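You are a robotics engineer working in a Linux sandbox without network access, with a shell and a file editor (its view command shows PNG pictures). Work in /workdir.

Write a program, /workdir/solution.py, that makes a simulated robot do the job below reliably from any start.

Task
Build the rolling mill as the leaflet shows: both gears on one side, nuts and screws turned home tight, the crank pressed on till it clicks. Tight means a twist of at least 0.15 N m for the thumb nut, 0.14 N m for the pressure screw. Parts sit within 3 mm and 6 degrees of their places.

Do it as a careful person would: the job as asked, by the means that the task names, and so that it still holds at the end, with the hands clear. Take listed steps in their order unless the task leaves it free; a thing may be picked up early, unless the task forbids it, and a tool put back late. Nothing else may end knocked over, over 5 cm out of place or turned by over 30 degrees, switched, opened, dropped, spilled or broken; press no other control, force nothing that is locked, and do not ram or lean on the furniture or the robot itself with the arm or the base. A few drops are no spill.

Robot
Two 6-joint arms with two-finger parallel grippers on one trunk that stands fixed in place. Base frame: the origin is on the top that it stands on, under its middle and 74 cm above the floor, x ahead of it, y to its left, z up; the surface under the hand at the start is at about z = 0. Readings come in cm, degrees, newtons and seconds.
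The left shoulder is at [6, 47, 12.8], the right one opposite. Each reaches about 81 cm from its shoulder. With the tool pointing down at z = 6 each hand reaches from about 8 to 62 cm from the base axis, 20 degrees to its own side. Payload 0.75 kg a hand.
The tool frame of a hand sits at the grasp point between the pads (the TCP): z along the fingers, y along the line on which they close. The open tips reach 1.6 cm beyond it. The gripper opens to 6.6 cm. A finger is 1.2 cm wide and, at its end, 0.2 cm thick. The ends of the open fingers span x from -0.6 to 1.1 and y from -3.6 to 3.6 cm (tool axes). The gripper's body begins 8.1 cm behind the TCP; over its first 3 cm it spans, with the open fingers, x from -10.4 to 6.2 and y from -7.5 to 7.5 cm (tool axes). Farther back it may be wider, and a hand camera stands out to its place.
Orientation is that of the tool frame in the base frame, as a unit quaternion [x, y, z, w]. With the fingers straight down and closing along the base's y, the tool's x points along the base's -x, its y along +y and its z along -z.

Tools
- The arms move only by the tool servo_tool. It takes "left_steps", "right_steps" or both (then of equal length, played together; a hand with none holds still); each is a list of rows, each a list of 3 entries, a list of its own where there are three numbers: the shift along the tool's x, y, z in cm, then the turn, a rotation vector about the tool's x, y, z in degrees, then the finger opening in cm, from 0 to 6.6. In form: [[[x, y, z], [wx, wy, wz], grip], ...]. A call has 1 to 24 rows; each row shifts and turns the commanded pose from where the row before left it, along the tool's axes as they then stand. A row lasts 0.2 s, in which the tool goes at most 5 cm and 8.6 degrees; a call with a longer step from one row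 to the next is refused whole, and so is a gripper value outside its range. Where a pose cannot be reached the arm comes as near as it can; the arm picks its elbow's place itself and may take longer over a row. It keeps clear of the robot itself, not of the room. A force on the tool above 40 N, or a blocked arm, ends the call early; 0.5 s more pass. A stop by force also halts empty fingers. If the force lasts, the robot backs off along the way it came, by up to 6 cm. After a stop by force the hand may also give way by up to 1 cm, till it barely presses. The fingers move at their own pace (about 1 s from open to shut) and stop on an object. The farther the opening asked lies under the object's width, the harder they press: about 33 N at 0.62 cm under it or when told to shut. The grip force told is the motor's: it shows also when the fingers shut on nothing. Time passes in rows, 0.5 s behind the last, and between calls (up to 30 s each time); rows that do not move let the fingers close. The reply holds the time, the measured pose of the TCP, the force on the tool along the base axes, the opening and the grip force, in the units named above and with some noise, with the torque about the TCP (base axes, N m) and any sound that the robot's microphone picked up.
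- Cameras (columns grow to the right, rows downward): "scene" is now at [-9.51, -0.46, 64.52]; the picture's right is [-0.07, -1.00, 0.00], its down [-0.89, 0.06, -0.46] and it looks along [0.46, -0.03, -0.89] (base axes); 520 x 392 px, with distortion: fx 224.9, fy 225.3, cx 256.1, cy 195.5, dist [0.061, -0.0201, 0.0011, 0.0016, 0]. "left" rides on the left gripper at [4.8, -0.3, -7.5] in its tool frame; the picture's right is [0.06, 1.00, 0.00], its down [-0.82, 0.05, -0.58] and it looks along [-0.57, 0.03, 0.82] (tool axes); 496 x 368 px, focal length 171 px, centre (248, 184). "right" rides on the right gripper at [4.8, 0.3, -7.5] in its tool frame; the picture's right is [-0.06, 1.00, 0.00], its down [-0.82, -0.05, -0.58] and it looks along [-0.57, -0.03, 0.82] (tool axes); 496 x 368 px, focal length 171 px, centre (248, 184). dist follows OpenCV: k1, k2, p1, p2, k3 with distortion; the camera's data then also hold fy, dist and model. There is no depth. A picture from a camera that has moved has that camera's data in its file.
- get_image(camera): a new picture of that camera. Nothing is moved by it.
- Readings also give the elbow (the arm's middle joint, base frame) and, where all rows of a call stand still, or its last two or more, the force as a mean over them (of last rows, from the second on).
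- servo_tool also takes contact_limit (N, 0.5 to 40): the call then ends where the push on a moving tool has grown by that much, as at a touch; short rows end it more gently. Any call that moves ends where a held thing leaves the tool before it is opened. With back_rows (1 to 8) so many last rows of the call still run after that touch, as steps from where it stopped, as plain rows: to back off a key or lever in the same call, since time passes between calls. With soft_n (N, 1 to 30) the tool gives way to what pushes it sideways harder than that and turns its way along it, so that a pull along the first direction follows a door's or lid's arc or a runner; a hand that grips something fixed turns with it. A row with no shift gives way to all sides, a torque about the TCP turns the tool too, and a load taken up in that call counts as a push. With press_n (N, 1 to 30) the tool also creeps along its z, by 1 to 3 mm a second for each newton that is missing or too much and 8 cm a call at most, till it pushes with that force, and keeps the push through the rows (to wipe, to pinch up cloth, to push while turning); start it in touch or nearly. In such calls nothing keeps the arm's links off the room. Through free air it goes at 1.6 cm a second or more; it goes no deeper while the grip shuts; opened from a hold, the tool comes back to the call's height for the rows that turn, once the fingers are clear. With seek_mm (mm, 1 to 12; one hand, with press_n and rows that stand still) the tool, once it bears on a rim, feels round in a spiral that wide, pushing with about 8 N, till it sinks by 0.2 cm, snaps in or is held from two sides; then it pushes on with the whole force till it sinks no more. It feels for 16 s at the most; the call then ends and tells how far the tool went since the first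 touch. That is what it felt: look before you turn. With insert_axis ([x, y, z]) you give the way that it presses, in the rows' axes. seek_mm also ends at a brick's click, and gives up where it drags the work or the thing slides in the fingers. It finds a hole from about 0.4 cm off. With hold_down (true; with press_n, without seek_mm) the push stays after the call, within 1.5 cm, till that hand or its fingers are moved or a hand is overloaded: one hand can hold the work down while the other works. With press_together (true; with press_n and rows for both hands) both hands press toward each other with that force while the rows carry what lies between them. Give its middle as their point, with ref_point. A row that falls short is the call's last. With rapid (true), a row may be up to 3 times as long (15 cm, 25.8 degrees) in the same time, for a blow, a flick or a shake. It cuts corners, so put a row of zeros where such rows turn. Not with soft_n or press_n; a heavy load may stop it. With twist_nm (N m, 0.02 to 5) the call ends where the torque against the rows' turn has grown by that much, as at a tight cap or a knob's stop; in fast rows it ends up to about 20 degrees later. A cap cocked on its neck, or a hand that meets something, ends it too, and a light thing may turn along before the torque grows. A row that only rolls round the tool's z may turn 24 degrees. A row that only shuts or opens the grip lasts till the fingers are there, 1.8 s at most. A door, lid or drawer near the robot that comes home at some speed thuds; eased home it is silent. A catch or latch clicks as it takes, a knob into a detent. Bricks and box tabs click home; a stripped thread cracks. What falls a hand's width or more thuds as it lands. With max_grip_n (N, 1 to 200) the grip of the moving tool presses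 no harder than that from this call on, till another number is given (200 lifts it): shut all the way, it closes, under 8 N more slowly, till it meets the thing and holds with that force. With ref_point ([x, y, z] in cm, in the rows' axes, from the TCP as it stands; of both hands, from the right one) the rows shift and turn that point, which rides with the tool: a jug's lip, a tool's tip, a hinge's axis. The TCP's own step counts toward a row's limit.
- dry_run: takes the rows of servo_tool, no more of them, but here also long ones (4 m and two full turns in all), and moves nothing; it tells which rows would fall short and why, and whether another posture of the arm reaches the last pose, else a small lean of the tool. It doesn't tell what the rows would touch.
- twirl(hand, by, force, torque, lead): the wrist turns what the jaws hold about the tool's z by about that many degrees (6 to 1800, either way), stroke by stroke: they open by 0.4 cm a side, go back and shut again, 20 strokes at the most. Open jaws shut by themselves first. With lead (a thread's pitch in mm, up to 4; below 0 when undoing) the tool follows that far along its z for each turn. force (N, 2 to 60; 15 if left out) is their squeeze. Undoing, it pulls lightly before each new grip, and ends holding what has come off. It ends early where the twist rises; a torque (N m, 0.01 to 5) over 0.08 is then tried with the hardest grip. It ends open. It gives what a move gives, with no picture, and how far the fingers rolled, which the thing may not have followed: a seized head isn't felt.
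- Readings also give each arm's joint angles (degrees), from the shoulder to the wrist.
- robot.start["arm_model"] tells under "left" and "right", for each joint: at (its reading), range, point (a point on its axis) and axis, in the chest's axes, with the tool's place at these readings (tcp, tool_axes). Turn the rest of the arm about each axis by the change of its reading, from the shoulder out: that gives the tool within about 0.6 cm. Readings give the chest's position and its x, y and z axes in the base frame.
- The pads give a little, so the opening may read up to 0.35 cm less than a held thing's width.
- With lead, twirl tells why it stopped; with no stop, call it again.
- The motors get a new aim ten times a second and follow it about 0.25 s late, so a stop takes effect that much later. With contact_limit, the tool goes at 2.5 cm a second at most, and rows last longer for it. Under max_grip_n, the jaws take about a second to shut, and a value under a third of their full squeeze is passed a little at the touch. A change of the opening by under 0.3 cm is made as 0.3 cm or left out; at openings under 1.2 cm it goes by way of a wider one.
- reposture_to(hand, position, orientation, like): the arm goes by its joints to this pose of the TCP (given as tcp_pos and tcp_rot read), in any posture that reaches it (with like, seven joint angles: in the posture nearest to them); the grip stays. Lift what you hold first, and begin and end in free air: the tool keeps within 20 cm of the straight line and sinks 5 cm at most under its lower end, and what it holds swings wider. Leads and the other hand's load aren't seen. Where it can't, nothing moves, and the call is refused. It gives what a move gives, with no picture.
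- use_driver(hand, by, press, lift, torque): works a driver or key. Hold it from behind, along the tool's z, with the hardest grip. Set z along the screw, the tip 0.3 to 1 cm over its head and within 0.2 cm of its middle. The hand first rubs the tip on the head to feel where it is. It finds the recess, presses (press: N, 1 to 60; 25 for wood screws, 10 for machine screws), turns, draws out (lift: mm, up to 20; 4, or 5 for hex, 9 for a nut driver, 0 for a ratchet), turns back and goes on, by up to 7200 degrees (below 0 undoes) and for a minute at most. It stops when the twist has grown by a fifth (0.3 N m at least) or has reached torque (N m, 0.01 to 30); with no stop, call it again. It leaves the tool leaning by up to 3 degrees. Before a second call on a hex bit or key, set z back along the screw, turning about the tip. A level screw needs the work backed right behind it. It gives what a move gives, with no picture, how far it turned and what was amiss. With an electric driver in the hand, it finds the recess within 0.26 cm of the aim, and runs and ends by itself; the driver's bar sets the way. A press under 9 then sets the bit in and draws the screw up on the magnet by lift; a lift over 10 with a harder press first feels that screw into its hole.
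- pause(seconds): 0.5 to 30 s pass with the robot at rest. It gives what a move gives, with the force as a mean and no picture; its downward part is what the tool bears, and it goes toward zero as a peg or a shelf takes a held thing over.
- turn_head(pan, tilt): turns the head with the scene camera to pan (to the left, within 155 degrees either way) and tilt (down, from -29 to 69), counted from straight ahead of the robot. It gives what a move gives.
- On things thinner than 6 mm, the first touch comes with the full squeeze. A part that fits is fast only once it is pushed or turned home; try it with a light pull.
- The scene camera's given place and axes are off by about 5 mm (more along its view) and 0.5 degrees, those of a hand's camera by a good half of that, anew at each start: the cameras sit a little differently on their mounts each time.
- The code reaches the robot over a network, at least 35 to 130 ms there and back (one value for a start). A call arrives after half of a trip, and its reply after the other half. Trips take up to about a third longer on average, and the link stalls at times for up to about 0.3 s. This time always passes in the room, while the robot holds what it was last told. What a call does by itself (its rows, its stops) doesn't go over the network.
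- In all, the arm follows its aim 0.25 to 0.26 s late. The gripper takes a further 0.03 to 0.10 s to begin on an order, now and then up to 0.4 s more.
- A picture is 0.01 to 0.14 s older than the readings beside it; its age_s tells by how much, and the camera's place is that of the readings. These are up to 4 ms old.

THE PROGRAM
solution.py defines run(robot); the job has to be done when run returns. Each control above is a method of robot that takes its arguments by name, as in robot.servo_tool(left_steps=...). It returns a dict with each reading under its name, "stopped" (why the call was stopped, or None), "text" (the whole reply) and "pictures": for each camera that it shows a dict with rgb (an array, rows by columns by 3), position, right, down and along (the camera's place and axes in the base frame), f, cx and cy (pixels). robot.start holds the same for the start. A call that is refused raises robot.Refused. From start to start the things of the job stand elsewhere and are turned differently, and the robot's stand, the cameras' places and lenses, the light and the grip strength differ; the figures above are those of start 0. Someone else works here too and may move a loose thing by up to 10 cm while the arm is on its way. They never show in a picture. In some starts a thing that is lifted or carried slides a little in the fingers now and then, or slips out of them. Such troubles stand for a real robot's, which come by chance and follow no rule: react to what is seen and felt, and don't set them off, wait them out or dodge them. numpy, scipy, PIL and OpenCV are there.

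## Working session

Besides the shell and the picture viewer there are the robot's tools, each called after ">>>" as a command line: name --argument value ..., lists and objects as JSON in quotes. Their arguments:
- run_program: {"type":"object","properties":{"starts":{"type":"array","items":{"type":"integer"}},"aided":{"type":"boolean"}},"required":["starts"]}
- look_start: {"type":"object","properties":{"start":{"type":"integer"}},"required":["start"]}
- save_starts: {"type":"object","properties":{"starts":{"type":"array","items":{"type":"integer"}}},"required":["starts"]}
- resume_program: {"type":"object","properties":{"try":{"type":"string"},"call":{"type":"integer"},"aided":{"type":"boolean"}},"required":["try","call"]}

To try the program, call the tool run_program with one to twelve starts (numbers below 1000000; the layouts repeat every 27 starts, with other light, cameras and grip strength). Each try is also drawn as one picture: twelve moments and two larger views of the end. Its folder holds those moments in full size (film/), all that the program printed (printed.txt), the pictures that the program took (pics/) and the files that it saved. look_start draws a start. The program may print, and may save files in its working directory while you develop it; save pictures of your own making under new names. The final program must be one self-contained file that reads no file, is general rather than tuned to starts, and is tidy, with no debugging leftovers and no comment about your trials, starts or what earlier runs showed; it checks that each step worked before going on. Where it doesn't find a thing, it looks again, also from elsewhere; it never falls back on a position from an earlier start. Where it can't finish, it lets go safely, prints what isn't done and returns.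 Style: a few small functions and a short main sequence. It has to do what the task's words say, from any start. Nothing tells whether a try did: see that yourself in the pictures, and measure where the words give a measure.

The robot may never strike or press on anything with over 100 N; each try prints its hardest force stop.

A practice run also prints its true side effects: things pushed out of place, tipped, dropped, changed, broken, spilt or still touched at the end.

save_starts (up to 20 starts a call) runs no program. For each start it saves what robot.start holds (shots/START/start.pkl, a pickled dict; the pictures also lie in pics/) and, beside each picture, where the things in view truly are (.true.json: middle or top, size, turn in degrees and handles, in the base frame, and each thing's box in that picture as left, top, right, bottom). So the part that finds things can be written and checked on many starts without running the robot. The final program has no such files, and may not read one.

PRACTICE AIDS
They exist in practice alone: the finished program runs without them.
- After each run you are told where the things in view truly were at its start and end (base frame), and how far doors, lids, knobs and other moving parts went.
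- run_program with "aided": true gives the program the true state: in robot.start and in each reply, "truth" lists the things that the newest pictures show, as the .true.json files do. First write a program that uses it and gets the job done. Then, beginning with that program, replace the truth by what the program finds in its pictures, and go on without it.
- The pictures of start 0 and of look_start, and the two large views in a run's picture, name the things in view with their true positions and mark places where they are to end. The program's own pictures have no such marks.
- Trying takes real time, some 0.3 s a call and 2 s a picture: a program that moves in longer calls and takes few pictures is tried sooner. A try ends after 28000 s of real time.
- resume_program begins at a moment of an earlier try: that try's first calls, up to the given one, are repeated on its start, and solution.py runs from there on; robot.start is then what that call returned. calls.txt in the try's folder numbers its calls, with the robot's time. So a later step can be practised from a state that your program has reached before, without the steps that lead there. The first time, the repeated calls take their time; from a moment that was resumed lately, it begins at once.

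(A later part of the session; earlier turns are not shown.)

```bash
cd /workdir; cat src/e_find.py src/f_plan.py
```

```text
# ---------------------------------------------------------------- finding things

class Thing:
    def __init__(self, kind, T, score=1, shape=None):
        self.kind, self.shape, self.T, self.score = kind, shape or SHAPES[kind], T, score

    @property
    def centre(self):
        return move(self.T, self.shape.centre)

    def holds(self, points, margin=0):
        return self.shape.depth(move(inv(self.T), points)) > -margin


LEVEL, STILL = (2, 2, 2, 1e-4, 1e-4, .15), (.05, .05, .05, 1e-4, 1e-4, .003)
Look = namedtuple('Look', 'colours size mark ups alike')
LOOKS = {  # the colours, size and place of a patch that marks a part; what points up at rest; turns that change nothing
    'crank': Look([RED], .9, (6, 0, 4.6), [Y, -Y, unit([-.2, 0, 1])], [pose()]),
    'bridge': Look([TEAL, BRASS], 2, (0, 0, .7), [Z, -Z, X], spins(Z, 180)),
    'drive roller': Look([PALE], 1.2, (0, 0, 0), [Z], spins(Y, 15)),
    'top roller': Look([PALE], 1.2, (0, 0, 0), [Z], spins(Y, 15)),
    'bearing': Look([BRONZE], 1, (0, 0, 1.7), [Z, -Z, X, Y], spins(Z, 180)),
    'nut': Look([BRASS], .6, (0, 0, .8), [Z, -Z, X], spins(Z, 15)),
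    'block': Look([BLACK], .9, (0, 0, 1.4), [Z, -Z, X, Y, unit([.87, 0, 1])], spins(Z, 180)),
    'screw': Look([PALE, RED], .7, (0, 0, 5.3), [Z, -Z, X], spins(Z, 15)),
}


def raised(up):
    """The turn that makes this direction of a shape point up."""
    return inv(axes((0, 0, 0), up, Y if abs(up[1]) < .5 else Z))


def distinct(kind, poses):
    """These poses without those that are turned like an earlier one."""
    alike, kept = np.array(LOOKS[kind].alike)[:, :3, :3], []
    for T in poses:
        if all((T[:3, :3] @ alike * K[:3, :3]).sum((1, 2)).max() < 2.98 for K in kept):
            kept.append(T)
    return kept


def nearest_views(pictures, point, count=5):
    seeing = [p for p in pictures if p.sees(point + box(*[[-1.3, 1.3]] * 3)).all()]
    return sorted(seeing, key=lambda p: norm(p.T[:3, 3] - point))[:count]


def identify(kind, pictures, spot, *hints):
    """The pose that best explains a spot as this kind of part: at rest, or else tilted."""
    look, shape, views = LOOKS[kind], SHAPES[kind], nearest_views(pictures, spot)
    if not views:
        return Thing(kind, pose(spot), 0)
    reach = max(1.25, 1.5 * look.size)
    offsets = lattice((reach, reach, reach), reach / 4.1)
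    mark = pose(look.mark)
    rests = [distinct(kind, [pose(spot) @ S @ raised(up) @ inv(mark) for S in spins(Z, 15)]) for up in look.ups]
    found = [best_pose(views, shape, guesses, offsets, spread=LEVEL) for guesses in rests]
    T, plain = max(found, key=lambda f: f[1])
    tilts = [F @ mark @ turn(*RNG.normal(0, 20, 3)) @ inv(mark) for F, _ in found + [(T, 0)] * 3 for _ in range(20)]
    tilted, better = max(best_pose(views, shape, tilts, offsets / 2, 6), best_pose(views, shape, [T, *hints], offsets / 4),
                         key=lambda f: f[1])
    return Thing(kind, tilted, better) if better > plain + .05 else Thing(kind, T, plain)


def choose(kind, count, pictures, spots, known, least):
    """Up to so many parts of a kind at these spots, apart from each other and from known things."""
    found, best = [], []
    for spot in spots[:count + 5]:
        if not any(thing.holds([spot], .3)[0] and thing.score > .45 for thing in found):
            found.append(identify(kind, pictures, spot))
    for thing in sorted(found, key=lambda t: -t.score):
        taken = any(other.holds([thing.centre, move(thing.T, LOOKS[kind].mark)]).any() for other in known + best)
        if thing.score > least and not taken and move(thing.T, thing.shape.corners)[:, 2].min() > -.5:
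            best.append(thing)
    return best


def find(kind, count, pictures, known):
    """Up to so many parts of a kind on the table."""
    look, known = LOOKS[kind], [thing for thing in known if thing.shape.colours[0] not in (TABLE, WOOD)]
    grid = np.mgrid[-6:52:.5, -42:42:.5, .5:7.1:.5].transpose(1, 2, 3, 0)
    spots = colour_spots(pictures, look.colours, look.size, grid, [move(t.T, s) for t in known for s in t.shape.solids])
    parts = choose(kind, count, pictures, spots, known, .25)
    return [part for part in parts if move(part.T, part.shape.corners)[:, 2].min() < 1.6][:count]


def find_astray(kind, place, pictures, known):
    """A part that lies on the frame, out of its place."""
    look, grid = LOOKS[kind], np.mgrid[-11:11:.5, -12:12:.5, 2:21:.5].transpose(1, 2, 3, 0) + place[:3, 3] * (1 - Z)
    confusing = look.colours + [BRASS, BRONZE] * (BRASS in look.colours or BRONZE in look.colours)
    solids = [move(t.T, s) for t in known for s, colour in zip(t.shape.solids, t.shape.colours) if colour in confusing]
    spots = [move(place, look.mark) + Z, *colour_spots(pictures, look.colours, look.size, grid, solids)]
    return choose(kind, 1, pictures, spots, known, .4)[:1]


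def name_rollers(rollers, pictures):
    """The drive roller is the one with a splined end."""
    if len(rollers) < 2:
        return []
    spline = Shape(SHAPES['drive roller'].solids[-1:], PALE)
    top, drive = sorted(rollers, key=lambda r: contrast(nearest_views(pictures, move(r.T, spline.centre)), spline, r.T))
    return [top, Thing('drive roller', drive.T, drive.score)]


def is_gone(thing, pictures):
    views = nearest_views(pictures, thing.centre)
    return len(views) > 1 and best_pose(views, thing.shape, [thing.T], lattice((.3, .3, 0), .1))[1] < .25


def refind(thing, pictures, doubt, **options):
    """Fits a thing that is within about so many centimetres along each axis of where it is believed to be."""
    middle = pose(thing.centre)
    guesses = [middle @ turn(*RNG.normal(0, [doubt[2], doubt[2], 3 * doubt[0] - 2 * doubt[2]])) @ inv(middle) @ thing.T for _ in range(8)]
    T, _ = best_pose(pictures, thing.shape, guesses, lattice(doubt, doubt[0] / 6), reaches=(6, 4, 3, 2, 1.5, 1), **options)
    return max((fit(pictures, thing.shape, start, **options) for start in (T, thing.T)), key=lambda f: f.match + f.evidence)


FIXTURES = {  # where to search for the big things: middle and reach of the search, and turns
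    'frame': ((18, 0), (12, 12), range(-90, 90, 10)),
    'fittings board': ((14, -23), (8, 8), range(-180, 180, 10)),
    'roller board': ((14, 23), (8, 8), range(-180, 180, 10)),
    'leaflet': ((46, 0), (8, 24), range(-36, 37, 12)),
}


def find_fixture(kind, picture):
    middle, reach, yaws = FIXTURES[kind]
    guesses = [pose(p + [*middle, 0]) @ turn(z=yaw) for p in lattice((*reach, 0), 4) for yaw in yaws]
    return Thing(kind, *best_pose([picture], SHAPES[kind], guesses, lattice((2, 2, 0), .4), 999 if kind == 'leaflet' else 8,
                                  spread=(5, 5, 1e-3, 1e-4, 1e-4, .2), reaches=(8, 6, 4, 3, 2, 1, 1)))


# ---------------------------------------------------------------- planning

class Room:
    """Tells how far something is from a set of things."""

    def __init__(self, things):
        self.things, self.bodies = things, [(thing.shape, inv(thing.T), thing.centre) for thing in things]
        self.skin = np.vstack([move(thing.T, thing.shape.skin) for thing in things])

    def distance(self, points, enough=2.):
        for shape, back, centre in self.bodies:
            near = points[((points - centre) ** 2).sum(1) < (shape.radius + enough) ** 2]
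            if len(near):
                enough = min(enough, -shape.depth(move(back, near)).max())
        return enough

    def gap(self, shape, T):
        skin = move(inv(T), self.skin)
        skin = skin[((skin > shape.corners.min(0) - 2) & (skin < shape.corners.max(0) + 2)).all(1)]
        return self.distance(move(T, shape.skin), -shape.depth(skin).max(initial=-2))

    def arm_gap(self, arm, q, opening, load=None):
        """For the hand, what it holds and the forearm. An arm that cannot stand so has none."""
        if not arm.within_reach(q):
            return -9
        tool, shape = arm.tool_at(q, arm.errors), hand(round(opening, 1))
        forearm = self.distance(np.linspace(move(tool, -HAND * Z), arm.elbow(q), 8), 6) - 4
        return min(forearm, arm.gap_to_base(q, shape.skin), self.gap(shape, tool),
                   self.gap(load.shape, tool @ load.T) if load else 2)


PINCHES = {  # where the pads meet a part, the axis along which they close and its width there
    'bearing': [((1.25, 0, 2.85), Y, 2.7), ((0, 0, .55), Y, 2.7), ((0, 0, 1.9), X, 3.11)],
    'block': [((0, 0, 1.95), Y, 2.7), ((0, 0, 1.75), X, 3.11)],
    'drive roller': [((0, .3, 0), X, 3.4)],
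    'top roller': [((0, .3, 0), X, 3.4)],
    'bridge': [((0, 0, 1.1), X, 2.72)],
    'nut': [((0, 0, 1.05), Y, 2.2), ((0, 0, 1.65), Y, 2.2), ((0, 0, .55), Y, 2.2)],
    'screw': [((0, 0, 5.4), Y, 3.), ((1.1, 0, 5.4), Z, 1.2), ((0, 0, 3), Y, .8), ((0, 0, 1.2), Y, .8)],
    'crank': [((3.5, 0, 1.485), Z, .71)],
}
TURNING_PINCHES = {  # these serve only to turn a part over
    'bearing': [((0, 1.1, 2.4), X, 3.8)],
    'block': [((0, 0, 1.1), Y, 2.7), ((0, 1.1, 1.6), X, 3.8)],
    'bridge': [((2.7, 4.4, .9), Y, 2.2), ((2.7, 4.4, .5), Y, 2.2)],
    'crank': [((6, 0, 5), X, 2.34)],
}
Grip = namedtuple('Grip', 'G width cost fitting')  # G: the tool's pose in the part's axes; fitting: good for putting it on
Hold = namedtuple('Hold', 'cost T opening')  # T: the part's pose, of those that are alike


@lru_cache(None)
def grips(kind):
    part = Room([Thing(kind, pose())])
    ways = []
    for rank, (point, closing, width) in enumerate(PINCHES[kind] + TURNING_PINCHES.get(kind, [])):
        for lean, flip in product(spins(Y, 10), spins(Z, 180)):
            G = axes(point, np.roll(closing, 1), closing) @ lean @ flip @ pose(-PAD)
            in_view = move(inv(G), Z if kind == 'crank' else SHAPES[kind].centre)[0].clip(-1, 1)
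            eye = move(G, CAMERA)
            shank_hidden = kind == 'screw' and SHAPES[kind].hides(eye, [[0, 0, 2.8] + .4 * unit(eye * (1 - Z))])[0]
            fitting = rank < len(PINCHES[kind]) and (kind != 'crank' or in_view > 0)  # the crank's hub has to show
            ways.append(Grip(G, width, .7 * rank + .2 * (1 - in_view) + 1.5 * shank_hidden, fitting))
    return [grip for grip in ways if part.gap(hand(round(grip.width + .3, 1)), grip.G) > 0]


class Site:
    """Where a part lies or goes, `out` being its way out of there, and how it can be held there.

    The hand needs one of the `spares` in opening, the `least` gap to other things and room to draw `back`.
    All costs are weighed by `care`."""

    def __init__(self, kind, T, out, room, spares=(1.4,), least=.05, back=5.5, care=1, alike=None):
        self.kind, self.T, self.out, self.room = kind, T, out, room
        self.spares, self.least, self.back, self.care = spares, least, back, care
        self.poses, self.holds = T @ np.array(alike or LOOKS[kind].alike), {}
        G, costs = np.array([grip.G for grip in grips(kind)]), np.array([grip.cost for grip in grips(kind)])
        lean = np.degrees(np.arccos(np.clip(-G[:, :3, 2] @ self.poses[:, 2, :3].T, -1, 1)))
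        slope = G[:, :3, 1] @ self.poses[:, 2, :3].T
        costs = (lean / 35) ** 2 + 8 * slope ** 2 + costs[:, None]
        self.costs = np.where((lean < 66) & (costs < 9), care * costs, np.inf)

    def clearance(self, arm, tool, opening):
        gap = 2
        for T in [tool @ shift(z=-self.back * k) for k in (0, 1, .3, .6)] + [pose(self.out * k / 3) @ tool for k in (1, 2, 3)]:
            q = arm.joints_for(T)
            gap = min(gap, self.room.arm_gap(arm, q, opening)) if arm.within_reach(q, SLACK) else -9
            if gap < self.least:
                break
        return gap

    def hold(self, arm, k):
        """The best way for this arm to hold the part here in its grip number k."""
        if (arm, k) not in self.holds:
            grip, best, ways, usable = grips(self.kind)[k], Hold(np.inf, None, 0), [], self.costs[k] < np.inf
            for T, cost in zip(self.poses[usable], self.costs[k][usable]):
                q = arm.joints_for(pose(self.out) @ T @ grip.G)
                if arm.within_reach(q, SLACK):
                    strain = 3 * np.exp((SLACK - np.minimum(q - LOWEST, HIGHEST - q)) / .12).sum() + (q[5] / 6) ** 2
                    ways.append(Hold(cost + self.care * strain, T, 0))
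            for way, (n, spare) in product(sorted(ways, key=lambda w: w.cost), enumerate(self.spares)):
                if way.cost + .3 * n < best.cost - .1:
                    gap = self.clearance(arm, way.T @ grip.G, grip.width + spare)
                    cost = way.cost + .3 * n + 5 * max(.35 - gap, 0) + 25 * max(.05 - gap, 0)
                    if gap >= self.least and cost < best.cost:
                        best = Hold(cost, way.T, grip.width + spare)
            self.holds[arm, k] = best
        return self.holds[arm, k]


Carry = namedtuple('Carry', 'cost arm grip start end', defaults=[None] * 4)


def plan_carry(arms, first, second, limit):
    """The best arm and grip that fit both sites, if any cost less than the limit."""
    best, ahead = Carry(limit), second.costs.min(1)
    bounds = first.costs.min(1) + ahead
    for k, arm in product(np.argsort(bounds), arms):
        if bounds[k] < best.cost and first.hold(arm, k).cost + ahead[k] < best.cost:
            cost = first.hold(arm, k).cost + second.hold(arm, k).cost
            if cost < best.cost:
                best = Carry(cost, arm, grips(first.kind)[k], first.hold(arm, k), second.hold(arm, k))
    return best


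def free_places(shape, turns, room, near):
    """Poses for a shape on the bare table: near a point and with room about them first, each in the next few turns."""
    clutter, turns = Room([thing for thing in room.things if thing.kind != 'table']), cycle(turns)
    spots = [(clutter.distance(p + box([0], [0], [.2, 6, 12]), 5), p) for p in lattice((20, 36, 0), 2) + [24, 0, 0]]
    spots = [p for free, p in sorted(spots, key=lambda s: norm(s[1] - near) - 3 * s[0]) if free > 2.5]
    for spot in spots:
        for R in islice(turns, 3):
            T = pose(spot - np.r_[move(R, shape.centre)[:2], move(R, shape.corners)[:, 2].min()]) @ R
            if clutter.gap(shape, T) > 1.2:
                yield T


def resting_places(kind, room, near):
    """Poses in which a part stays when it is let go, the upright ones first."""
    for up in [up for up in LOOKS[kind].ups if up[2] >= 0 and not (kind == 'screw' and up[2])]:
        turns = [turn(z=k * 137.5) @ raised(up) for k in range(34)]
        yield from islice(free_places(SHAPES[kind], turns, room, near), 90)


def prospect(arms, site, goal):
    """The cost of holding a part at a site so that it could at least be turned as its goal needs."""
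    ahead = goal.costs.min(1)
    return min(site.hold(arm, k).cost + ahead[k] for arm in arms for k in np.argsort(site.costs.min(1) + ahead)[:6])


def plan_stopover(arms, source, goal, limit):
    """The best carry to a place on the table from where the part can go on to its goal, or at least lies better."""
    best, patience = Carry(limit), np.inf
    for T in resting_places(source.kind, source.room, goal.T[:3, 3]):
        site, patience = Site(source.kind, T, 3 * Z, source.room), patience - 1
        there = plan_carry(arms, source, site, best.cost - goal.costs.min())
        if there.arm:
            onward = plan_carry(arms, goal, site, min(best.cost - there.cost, 20))
            if onward.arm:
                best, patience = there._replace(cost=there.cost + onward.cost), min(patience, 20)
            elif there.cost + 20 < best.cost:
                best = min(best, there._replace(cost=there.cost + 20 + prospect(arms, site, goal)), key=lambda c: c.cost)
        if patience == 0:
            break
    return best


def plan_way(arm, room, goal, opening, load):
    """Tool poses that lead the arm to the goal clear of everything: over the top, if need be after random side steps."""
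    start = arm.tool_at(arm.goal, arm.errors)
    ends = [(T[:3, 3], room.arm_gap(arm, arm.joints_for(T, q), opening, load)) for T, q in ((start, arm.goal), (goal, np.zeros(6)))]

    def clear(first, *poses):
        path = arm.path(arm.joints_for(first), poses, 1.2)
        for q in RNG.permutation(path):
            p = arm.tool_at(q, arm.errors)[:3, 3]
            if room.arm_gap(arm, q, opening, load) < min([margin] + [max(g, -1) - .15 + norm(p - at) / 8 for at, g in ends]):
                return False
        return True

    for margin, growth in product((1.3, .8, .4) if ends[1][1] > -.3 else (), range(12)):
        if not growth:
            trees = [[start]], [[goal]]
        there, back = trees[0][-1], trees[1][-1]
        for z in np.arange(min(there[-1][2, 3], back[-1][2, 3]), 36, 3):
            top = [shift(z=z - T[2, 3]) @ T for T in (there[-1], back[-1]) if z > T[2, 3] + 1]
            if clear(there[-1], *top, back[-1]):
                return there[1:] + top + back[::-1]
        for ways in trees:
            for way in [ways[k] for k in RNG.integers(len(ways), size=30)]:
                via = pose(RNG.normal(2 * Z + 3 * unit(arm.shoulder - way[-1][:3, 3]), 3)) @ way[-1] @ turn(*RNG.normal(0, 8, 3))
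                if clear(way[-1], via):
                    ways.append(way + [via])
                    break
    raise Trouble(f'the {arm.side} arm has no clear way')
```

```bash
cd /workdir; cat src/g_bench.py src/h_skills.py
```

```text
# ---------------------------------------------------------------- the bench

Step = namedtuple('Step', 'kind place out rest')  # in the frame's axes; a part is let go `rest` along its way out
STEPS = [
    Step('bearing', shift(0, -4.4, 7), 8.6 * Z, .5), Step('bearing', shift(0, 4.4, 7), 8.6 * Z, .5),
    Step('drive roller', shift(0, 0, 8.7), 3.3 * Z, .2),
    Step('bearing', shift(0, -4.4, 10.4), 5.2 * Z, .1), Step('bearing', shift(0, 4.4, 10.4), 5.2 * Z, .1),
    Step('top roller', shift(0, 0, 12.1), 3.3 * Z, .2),
    Step('block', shift(0, -4.4, 12.8), 1.8 * Z, .2), Step('block', shift(0, 4.4, 12.8), 1.8 * Z, .2),
    Step('bridge', shift(0, 0, 15.6), 2.2 * Z, 0),
    Step('nut', shift(2.6, -4.4, 17), .8 * Z, .5), Step('nut', shift(-2.6, 4.4, 17), .8 * Z, .5),
    Step('screw', shift(0, -4.4, 15), 2.4 * Z, .7), Step('screw', shift(0, 4.4, 15), 2.4 * Z, .7),
    Step('crank', shift(0, -6.2, 8.65) @ turn(x=90) @ turn(z=-90), -1.5 * Y, .1),
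]
SURVEY_VIEWS = [(9, 6, 0), (9, -6, 0), (0, -6, 0), (0, 6, 0), (-9, 2, 0), (-10, -6, 0), (-7, -6, 90), (-5, 4, 70),
                (0, 0, -170), (5, 5, -90), (5, -6, -90)]
FRAME_VIEWS = [(4.5, 22, 17, 100, 0), (0, 17, 13, 90, 10), (0, 14, 22, 60, 10), (0, 4.4, 22.5, 0, 0),
               (0, 4.4, 22, 90, 0), (0, 4.4, 22, 160, 0)]


class Bench:
    """The arms and what is known of the table: the big things, the loose parts and the steps that are done."""

    def __init__(self, robot):
        self.robot, self.loose, self.done, self.last_seen = robot, [], [], {}
        self.arms = [Arm(robot, side, self.last_seen) for side in ('left', 'right')]
        self.fixtures = {kind: Thing(kind, pose()) for kind in ('table', 'robot')}

    @property
    def frame(self):
        return self.fixtures['frame']

    def built(self):
        return [Thing(step.kind, self.frame.T @ step.place) for step in self.done]

    def things(self):
        return [*self.fixtures.values(), *self.built(), *self.loose]

    def room(self, arm=None, without=None):
        hands = [Thing('hand', other.tool, shape=hand(round(other.opening, 1))) for other in self.arms
                 if arm and other is not arm]
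        return Room([thing for thing in self.things() if thing is not without] + hands)

    def arm_near(self, point):
        return min(self.arms, key=lambda arm: norm(arm.shoulder - point))

    # Getting about.

    def travel(self, arm, goal):
        for _ in range(3):
            way = plan_way(arm, self.room(arm), goal, max(arm.opening, arm.grip), arm.load)
            if all(arm.go(T, step=2 if arm.load else 3) for T in way):
                return
        raise Trouble(f'something stops the {arm.side} arm')

    def park(self, arm):
        place = down(27, arm.sign * 32, 24, -arm.sign * 40)
        if norm(arm.tool[:3, 3] - place[:3, 3]) > 4:
            self.travel(arm, place)

    def take_turn(self, arm):
        for other in self.arms:
            if other is not arm and abs(other.tool[1, 3]) < 30:
                self.park(other)

    def views(self, arm, poses):
        """Pictures from those of the tool poses that the arm can get to."""
        self.take_turn(arm)
        for T in poses:
            if self.room(arm).arm_gap(arm, arm.joints_for(T), arm.grip) > 1:
                self.travel(arm, T)
                yield arm.look()

    # Looking.

    def overview(self):
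        """Finds the big things with the scene camera, whose place the robot's own base plates tell."""
        picture = Picture(self.robot.get_image(camera='scene')['pictures']['scene'])
        base = fit([picture], SHAPES['robot'], pose(), (.5, .5, .5, .008, .008, .008), (5, 4, 3, 2, 1.5, 1, 1), pivot=pose())
        picture.T = inv(base.T) @ picture.T
        picture.read_colours(picture.wood_tone())
        for kind in FIXTURES:
            old = self.fixtures.get(kind)
            still = score([picture], old.shape, fit([picture], old.shape, old.T, STILL)) if old else 0
            if not old or still < old.score - .15:
                seen = find_fixture(kind, picture)
                self.fixtures[kind] = seen if seen.score > still + .05 or not old else old

    def frame_views(self, arm):
        return [self.frame.T @ down(x, arm.sign * y, z, -arm.sign * heading, lean) for x, y, z, heading, lean in FRAME_VIEWS]

    def calibrate(self, arm):
        """Learns where the hand truly is from pictures of the frame."""
        arm.find_mount()
        frame = self.frame
        for picture in self.views(arm, self.frame_views(arm)):
            seen = refind(frame, [picture], [3 / (1 + len(arm.sightings))] * 3)
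            if seen.match > .45:
                arm.calibrate(picture.q, frame.T @ inv(seen.T) @ picture.T, frame.centre)
        if len(arm.sightings) < 3:
            raise Trouble(f'the {arm.side} hand does not find the frame')

    def parts(self, kind):
        return [thing for thing in self.loose if thing.kind == kind]

    def missing(self, kind):
        return [step.kind for step in STEPS[len(self.done):]].count(kind) - len(self.parts(kind))

    def survey(self, points):
        """Looks round these points, forgets the parts that are gone and finds those that are missing."""
        pictures = []
        for point in points:
            arm = self.arm_near(point)
            arm.grip = OPEN
            for x, y, heading in SURVEY_VIEWS:
                poses = [down(point[0] + x, point[1] - arm.sign * y, z, -arm.sign * heading) for z in (12, 17, 25)]
                pictures += islice(self.views(arm, poses), 1)
        self.loose = [thing for thing in self.loose if not is_gone(thing, pictures)]
        for kind in LOOKS:
            if 'roller' in kind and self.missing('drive roller') and self.missing('top roller'):
                self.loose += name_rollers(find('top roller', 2, pictures, self.things()), pictures)
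            elif self.missing(kind):
                self.loose += find(kind, self.missing(kind), pictures, self.things())

    def search(self, kind):
        """Gives the loose parts of a kind. If none is known, looks farther and farther from where one was last."""
        boards = [thing.centre for name, thing in self.fixtures.items() if 'board' in name]
        elsewhere = [np.array([x, y, 0]) for x in (31, 12) for y in (-26, -8, 8, 26)]
        last = self.last_seen.get(kind, self.fixtures['fittings board'].centre)
        for k, point in enumerate([last] + sorted(boards + elsewhere, key=lambda p: norm(p - last))):
            if not self.parts(kind):
                self.survey([point])
            if not self.parts(kind) and k == 0:
                pictures = [picture for arm in self.arms for picture in self.views(arm, self.frame_views(arm))]
                self.loose += find_astray(kind, self.frame.T @ STEPS[len(self.done)].place, pictures, self.things())
        if not self.parts(kind):
            raise Trouble(f'no {kind} is to be seen')
        return self.parts(kind)

    def close_views(self, arm, thing):
        x, y, z = thing.centre + Z * (5.5 + thing.shape.radius)
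        poses = [down(x, y, z + up, -arm.sign * heading, lean) @ shift(x=back)
                 for up, lean, back in ((-1, 0, 4), (0, 0, 0), (2, 25, 0), (2, -25, 4), (6, 25, 0), (12, 25, 0))
                 for heading in (0, 90, -90, 170, 45, -45, 135, -135)]
        arm.grip, self.last_seen[thing.kind] = OPEN, thing.centre
        return list(islice(self.views(arm, poses), 3))

    def examine(self, arm, thing):
        """Measures a loose part anew from close by. Gives the pictures."""
        pictures = self.close_views(arm, thing)
        seen = identify(thing.kind, pictures, move(thing.T, LOOKS[thing.kind].mark), thing.T)
        if seen.score < .25:
            self.loose.remove(thing)
            raise Trouble(f'the {thing.kind} is not where it was')
        thing.T, thing.score = seen.T, seen.score
        return pictures


# ---------------------------------------------------------------- handling parts

SEARCH = [(0, 0), (0, 0), (.11, 0), (-.11, 0), (0, .08), (0, -.08), (.22, 0), (-.22, 0), (.35, 0), (-.35, 0)]


def close_in(arm, tool):
    """Brings the open fingers to a pose and shuts them. Gives their opening."""
    for back, step in ((3, 1.5), (1.5, 1), (0, .7)):
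        arm.go(tool @ shift(z=-back), step=step)
    arm.set_grip(0, max_grip_n=200)
    return arm.opening


def pick(bench, carry, thing, pictures):
    """Takes a loose part, after a last look at it from just before the fingers."""
    arm, grip, alike = carry.arm, carry.grip, inv(thing.T) @ carry.start.T
    if pictures[0].side != arm.side:
        pictures = bench.close_views(arm, thing)
        thing.T = fit(pictures, thing.shape, thing.T, (.4, .4, .3, 1e-4, 1e-4, .02), (6, 4, 3, 2, 1.5, 1)).T
    arm.grip = min(carry.start.opening, OPEN)
    bench.travel(arm, thing.T @ alike @ grip.G @ shift(z=-5))
    picture = arm.look()
    thing.T = fit([picture] * 3 + pictures, thing.shape, thing.T, (.2, .2, .1, 1e-4, 1e-4, .02), (3, 2, 1.5, 1)).T
    bench.loose.remove(thing)
    if contrast([picture], thing.shape, thing.T) < .1:
        raise Trouble(f'the {thing.kind} is not where it was')
    tool = thing.T @ alike @ grip.G
    close_in(arm, tool)
    arm.load, arm.width = Thing(thing.kind, squared(inv(arm.tool) @ thing.T @ alike, grip)), grip.width
    if not arm.holds(grip.width):
        let_go(arm, carry.start.opening)
        raise Trouble(f'the fingers miss the {thing.kind}')
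    arm.go(shift(z=1.5) @ tool, step=.6, learn=0)
    arm.go(shift(z=4) @ tool, step=1)
    measure_load(arm, arm.look())


def squared(G, grip):
    """The pose G of a part in the hand, after the pads have centred and squared it."""
    d = untwist(pose(-PAD) @ G @ grip.G @ pose(PAD)) * [1, 0, 1, 0, 1, 0]
    return pose(PAD) @ twist(d) @ pose(-PAD) @ inv(grip.G)


def measure_load(arm, picture):
    """Finds how the part lies in the fingers, and tells whether it shows so. It counts as slid only on clear evidence."""
    load, pads = arm.load, picture.tool @ pose(PAD)
    T = picture.tool @ load.T
    sway = {'screw': .03, 'crank': .01}.get(load.kind, 1e-4)
    same = fit([picture], load.shape, T, (.1, .1, .05, sway, sway, sway), (3, 2, 1.5, 1), pivot=pads)
    slides = [*RNG.normal(0, (.3, .4, 7), (24, 3)), *RNG.normal(0, (.3, .4, 30), (24 * (same.match < .4), 3))]
    slides = [pads @ shift(x, 0, z) @ turn(y=a) @ inv(pads) @ T for x, z, a in slides]
    slid = [fit([picture], load.shape, S, (.4, .1, .4, sway, .1, sway), (6, 4, 3, 2, 1.5, 1), pivot=pads) for S in slides]
    best = max([same] + slid, key=lambda f: f.match + f.evidence + contrast([picture], load.shape, f.T) + .25 * (f is same))
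    load.T = inv(picture.tool) @ best.T
    return best.match + best.evidence > .5


def let_go(arm, opening, back=5):
    tool = arm.tool
    arm.set_grip(opening)
    arm.load = None
    arm.go(tool @ shift(z=-2), step=.7, learn=0)
    arm.go(tool @ shift(z=-back), step=1.5)


def put_down(bench, arm, T):
    bench.travel(arm, shift(z=3) @ T @ inv(arm.load.T))
    measure_load(arm, arm.look())
    thing, tool = Thing(arm.load.kind, T), T @ inv(arm.load.T)
    arm.go(shift(z=1.2) @ tool, step=1)
    arm.go(shift(z=-.2) @ tool, step=.4, learn=0)
    bench.loose.append(thing)
    let_go(arm, arm.width + 1.4)
    return thing


def set_aside(bench, arm):
    """Lowers what the hand holds onto a free spot of the table, tilted as it is, but each time elsewhere."""
    room, load = bench.room(arm), arm.load
    turns = [turn(z=yaw) @ pose(R=(arm.tool @ load.T)[:3, :3]) for yaw in RNG.permutation([0, 45, -45, 90, -90])]
    for T in free_places(load.shape, turns, room, [29, RNG.uniform(5, 25) * arm.sign, 0]):
        tool = shift(z=.3) @ T @ inv(load.T)
        if Site(load.kind, T, 3 * Z, room).clearance(arm, tool, arm.opening + 1.4) > .1:
            bench.travel(arm, shift(z=4) @ tool)
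            arm.go(tool, step=.6, learn=0, contact_limit=20)
            bench.loose.append(Thing(load.kind, T))
            return let_go(arm, arm.opening + 1.4)
    raise Trouble(f'there is no room for the {load.kind}')


def source_site(bench, part):
    return Site(part.kind, part.T, 3 * Z, bench.room(without=part), spares=(1.4, .7), least=-.15)


def clear_out(bench, part):
    """Takes a part that offers no proper grip in any way that the fingers fit round it, and lays it in the open."""
    site, corners, ways = source_site(bench, part), move(part.T, part.shape.corners), []
    middle = np.r_[part.centre[:2], corners[:, 2].min() + 1.2]
    for arm, heading, lean in product(bench.arms, range(0, 360, 10), range(-40, 41, 10)):
        across = (corners - middle) @ down(0, 0, 0, heading)[:3, 1]
        tool = down(*middle, heading, lean) @ shift(y=(across.min() + across.max()) / 2) @ pose(-PAD)
        opening = min(np.ptp(across) + .8, OPEN)
        gap = min(site.clearance(arm, tool, opening), Room([part]).gap(hand(round(opening, 1)), tool), .35)
        ways.append((gap - (lean / 100) ** 2 - opening / 10, gap, arm, tool, opening))
    _, gap, arm, tool, opening = max(ways, key=lambda way: way[0])
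    if gap < site.least:
        raise Trouble(f'no hand can get at the {part.kind}')
    bench.take_turn(arm)
    arm.grip = opening
    bench.travel(arm, tool @ shift(z=-5))
    bench.loose.remove(part)
    arm.width = close_in(arm, tool) + .1
    if arm.width < .5:
        raise Trouble(f'the fingers miss the {part.kind}')
    arm.load = Thing(part.kind, inv(tool) @ part.T)
    arm.go(shift(z=4) @ tool, step=.7, learn=0)
    set_aside(bench, arm)


def goal_site(bench, step):
    way = bench.frame.T[:3, :3] @ unit(step.out)
    needs = dict(spares=[0], back=2, alike=spins(Z, 5)) if step.kind == 'crank' else dict(spares=[.8])
    site = Site(step.kind, pose(way * step.rest) @ bench.frame.T @ step.place, way * (norm(step.out) - step.rest + 2),
                bench.room(), care=4 if step.kind == 'nut' else 2, **needs)
    site.costs[[not grip.fitting for grip in grips(step.kind)]] = np.inf
    return site


def fetch(bench, step):
    """Gets a part into a hand that can take it to its place, if need be by way of stopovers. Gives the last carry."""
    goal, parts = goal_site(bench, step), []
    for _ in range(6):
        parts = parts or bench.search(step.kind)
        carries = {part: plan_carry(bench.arms, source_site(bench, part), goal, 4) for part in parts}
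        part = min(parts, key=lambda p: (carries[p].cost, norm(p.centre - goal.T[:3, 3]) - 20 * p.T[2, 2]))
        pictures = bench.examine(carries[part].arm or bench.arm_near(part.centre), part)
        source = source_site(bench, part)
        direct = plan_carry(bench.arms, source, goal, 60)
        stopover = plan_stopover(bench.arms, source, goal, direct.cost - 1.5) if direct.cost > 3 else Carry(0)
        if stopover.arm:
            pick(bench, stopover, part, pictures)
            parts = [put_down(bench, stopover.arm, stopover.end.T)]
        elif direct.arm:
            pick(bench, direct, part, pictures)
            return direct
        else:
            clear_out(bench, part)
            parts = []
    raise Trouble(f'no hand can bring the {step.kind} to its place')


def sight(bench, arm, step, picture):
    """Measures how the part lies in the fingers. Gives the picture and where the frame stands as this hand sees it."""
    frame = Thing('bridged frame' if step.kind in ('nut', 'screw', 'crank') else 'frame', bench.frame.T)
    others = bench.built()
    if arm.load:
        if not measure_load(arm, picture):
            raise Trouble(f'the {step.kind} has slid in the fingers')
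        others.append(Thing(arm.load.kind, picture.tool @ arm.load.T))
    same = fit([picture], frame.shape, frame.T, (.15, .15, .05, .003, .003, .01), others=others, pivot=frame.T @ shift(z=15))
    moved = refind(frame, [picture], (1, 1, 0), spread=LEVEL, others=others)
    if moved.match > max(same.match + .2, .55) and moved.evidence > same.evidence:
        bench.frame.T, same = moved.T, moved
    if same.match < .4:
        raise Trouble('the frame is not where it was')
    return picture, same.T


def insert(bench, step, carry):
    """Leads the held part into its place. Where it lands on a rim, it is lifted and aimed anew."""
    arm, entry, frame = carry.arm, norm(step.out), bench.frame.T
    place = step.place @ inv(goal_site(bench, step).T) @ carry.end.T
    miss = np.zeros(3)

    def tool(height):
        return frame @ pose(unit(step.out) * height + miss) @ place @ inv(arm.load.T)

    def height():
        return ((inv(frame) @ arm.tool @ arm.load.T)[:3, 3] - place[:3, 3]) @ unit(step.out)

    room, above = bench.room(), [tool(entry + h) for h in range(2, 7)]
    bench.travel(arm, max(above, key=lambda T: min(1, room.arm_gap(arm, arm.joints_for(T), arm.width, arm.load))))
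    surest = place[:3, 0] if step.kind == 'crank' else (place @ inv(arm.load.T))[:3, 1]
    for aside in SEARCH:
        miss = axes((0, 0, 0), step.out, surest)[:3, :2] @ aside
        arm.go(tool(entry + 1), step=1)
        _, frame = sight(bench, arm, step, arm.look())
        if np.degrees(norm(untwist(carry.grip.G @ arm.load.T)[3:])) > 6:
            raise Trouble(f'the {step.kind} has turned in the fingers')
        arm.aim_at(tool(entry + .25), -frame[:3, :3] @ unit(step.out))
        for depth in (.15, .8):
            arm.go(tool(entry - depth), step=.4, learn=0)
        if entry - height() > min(.35, (entry - step.rest) / 2):
            break
        arm.go(tool(entry + .9), step=1, learn=0)
        if height() < entry + .1:  # the thread has caught it
            break
    else:
        raise Trouble(f'the {step.kind} does not go in')
    for h in np.arange(step.rest - .1, entry - .8, 2)[::-1]:
        arm.go(tool(h), step=.7, learn=0, contact_limit=20)
        if height() > h + .8:
            arm.go(tool(entry + 1), step=1, learn=0)
            raise Trouble(f'the {step.kind} sticks')
    return tool(0)
```

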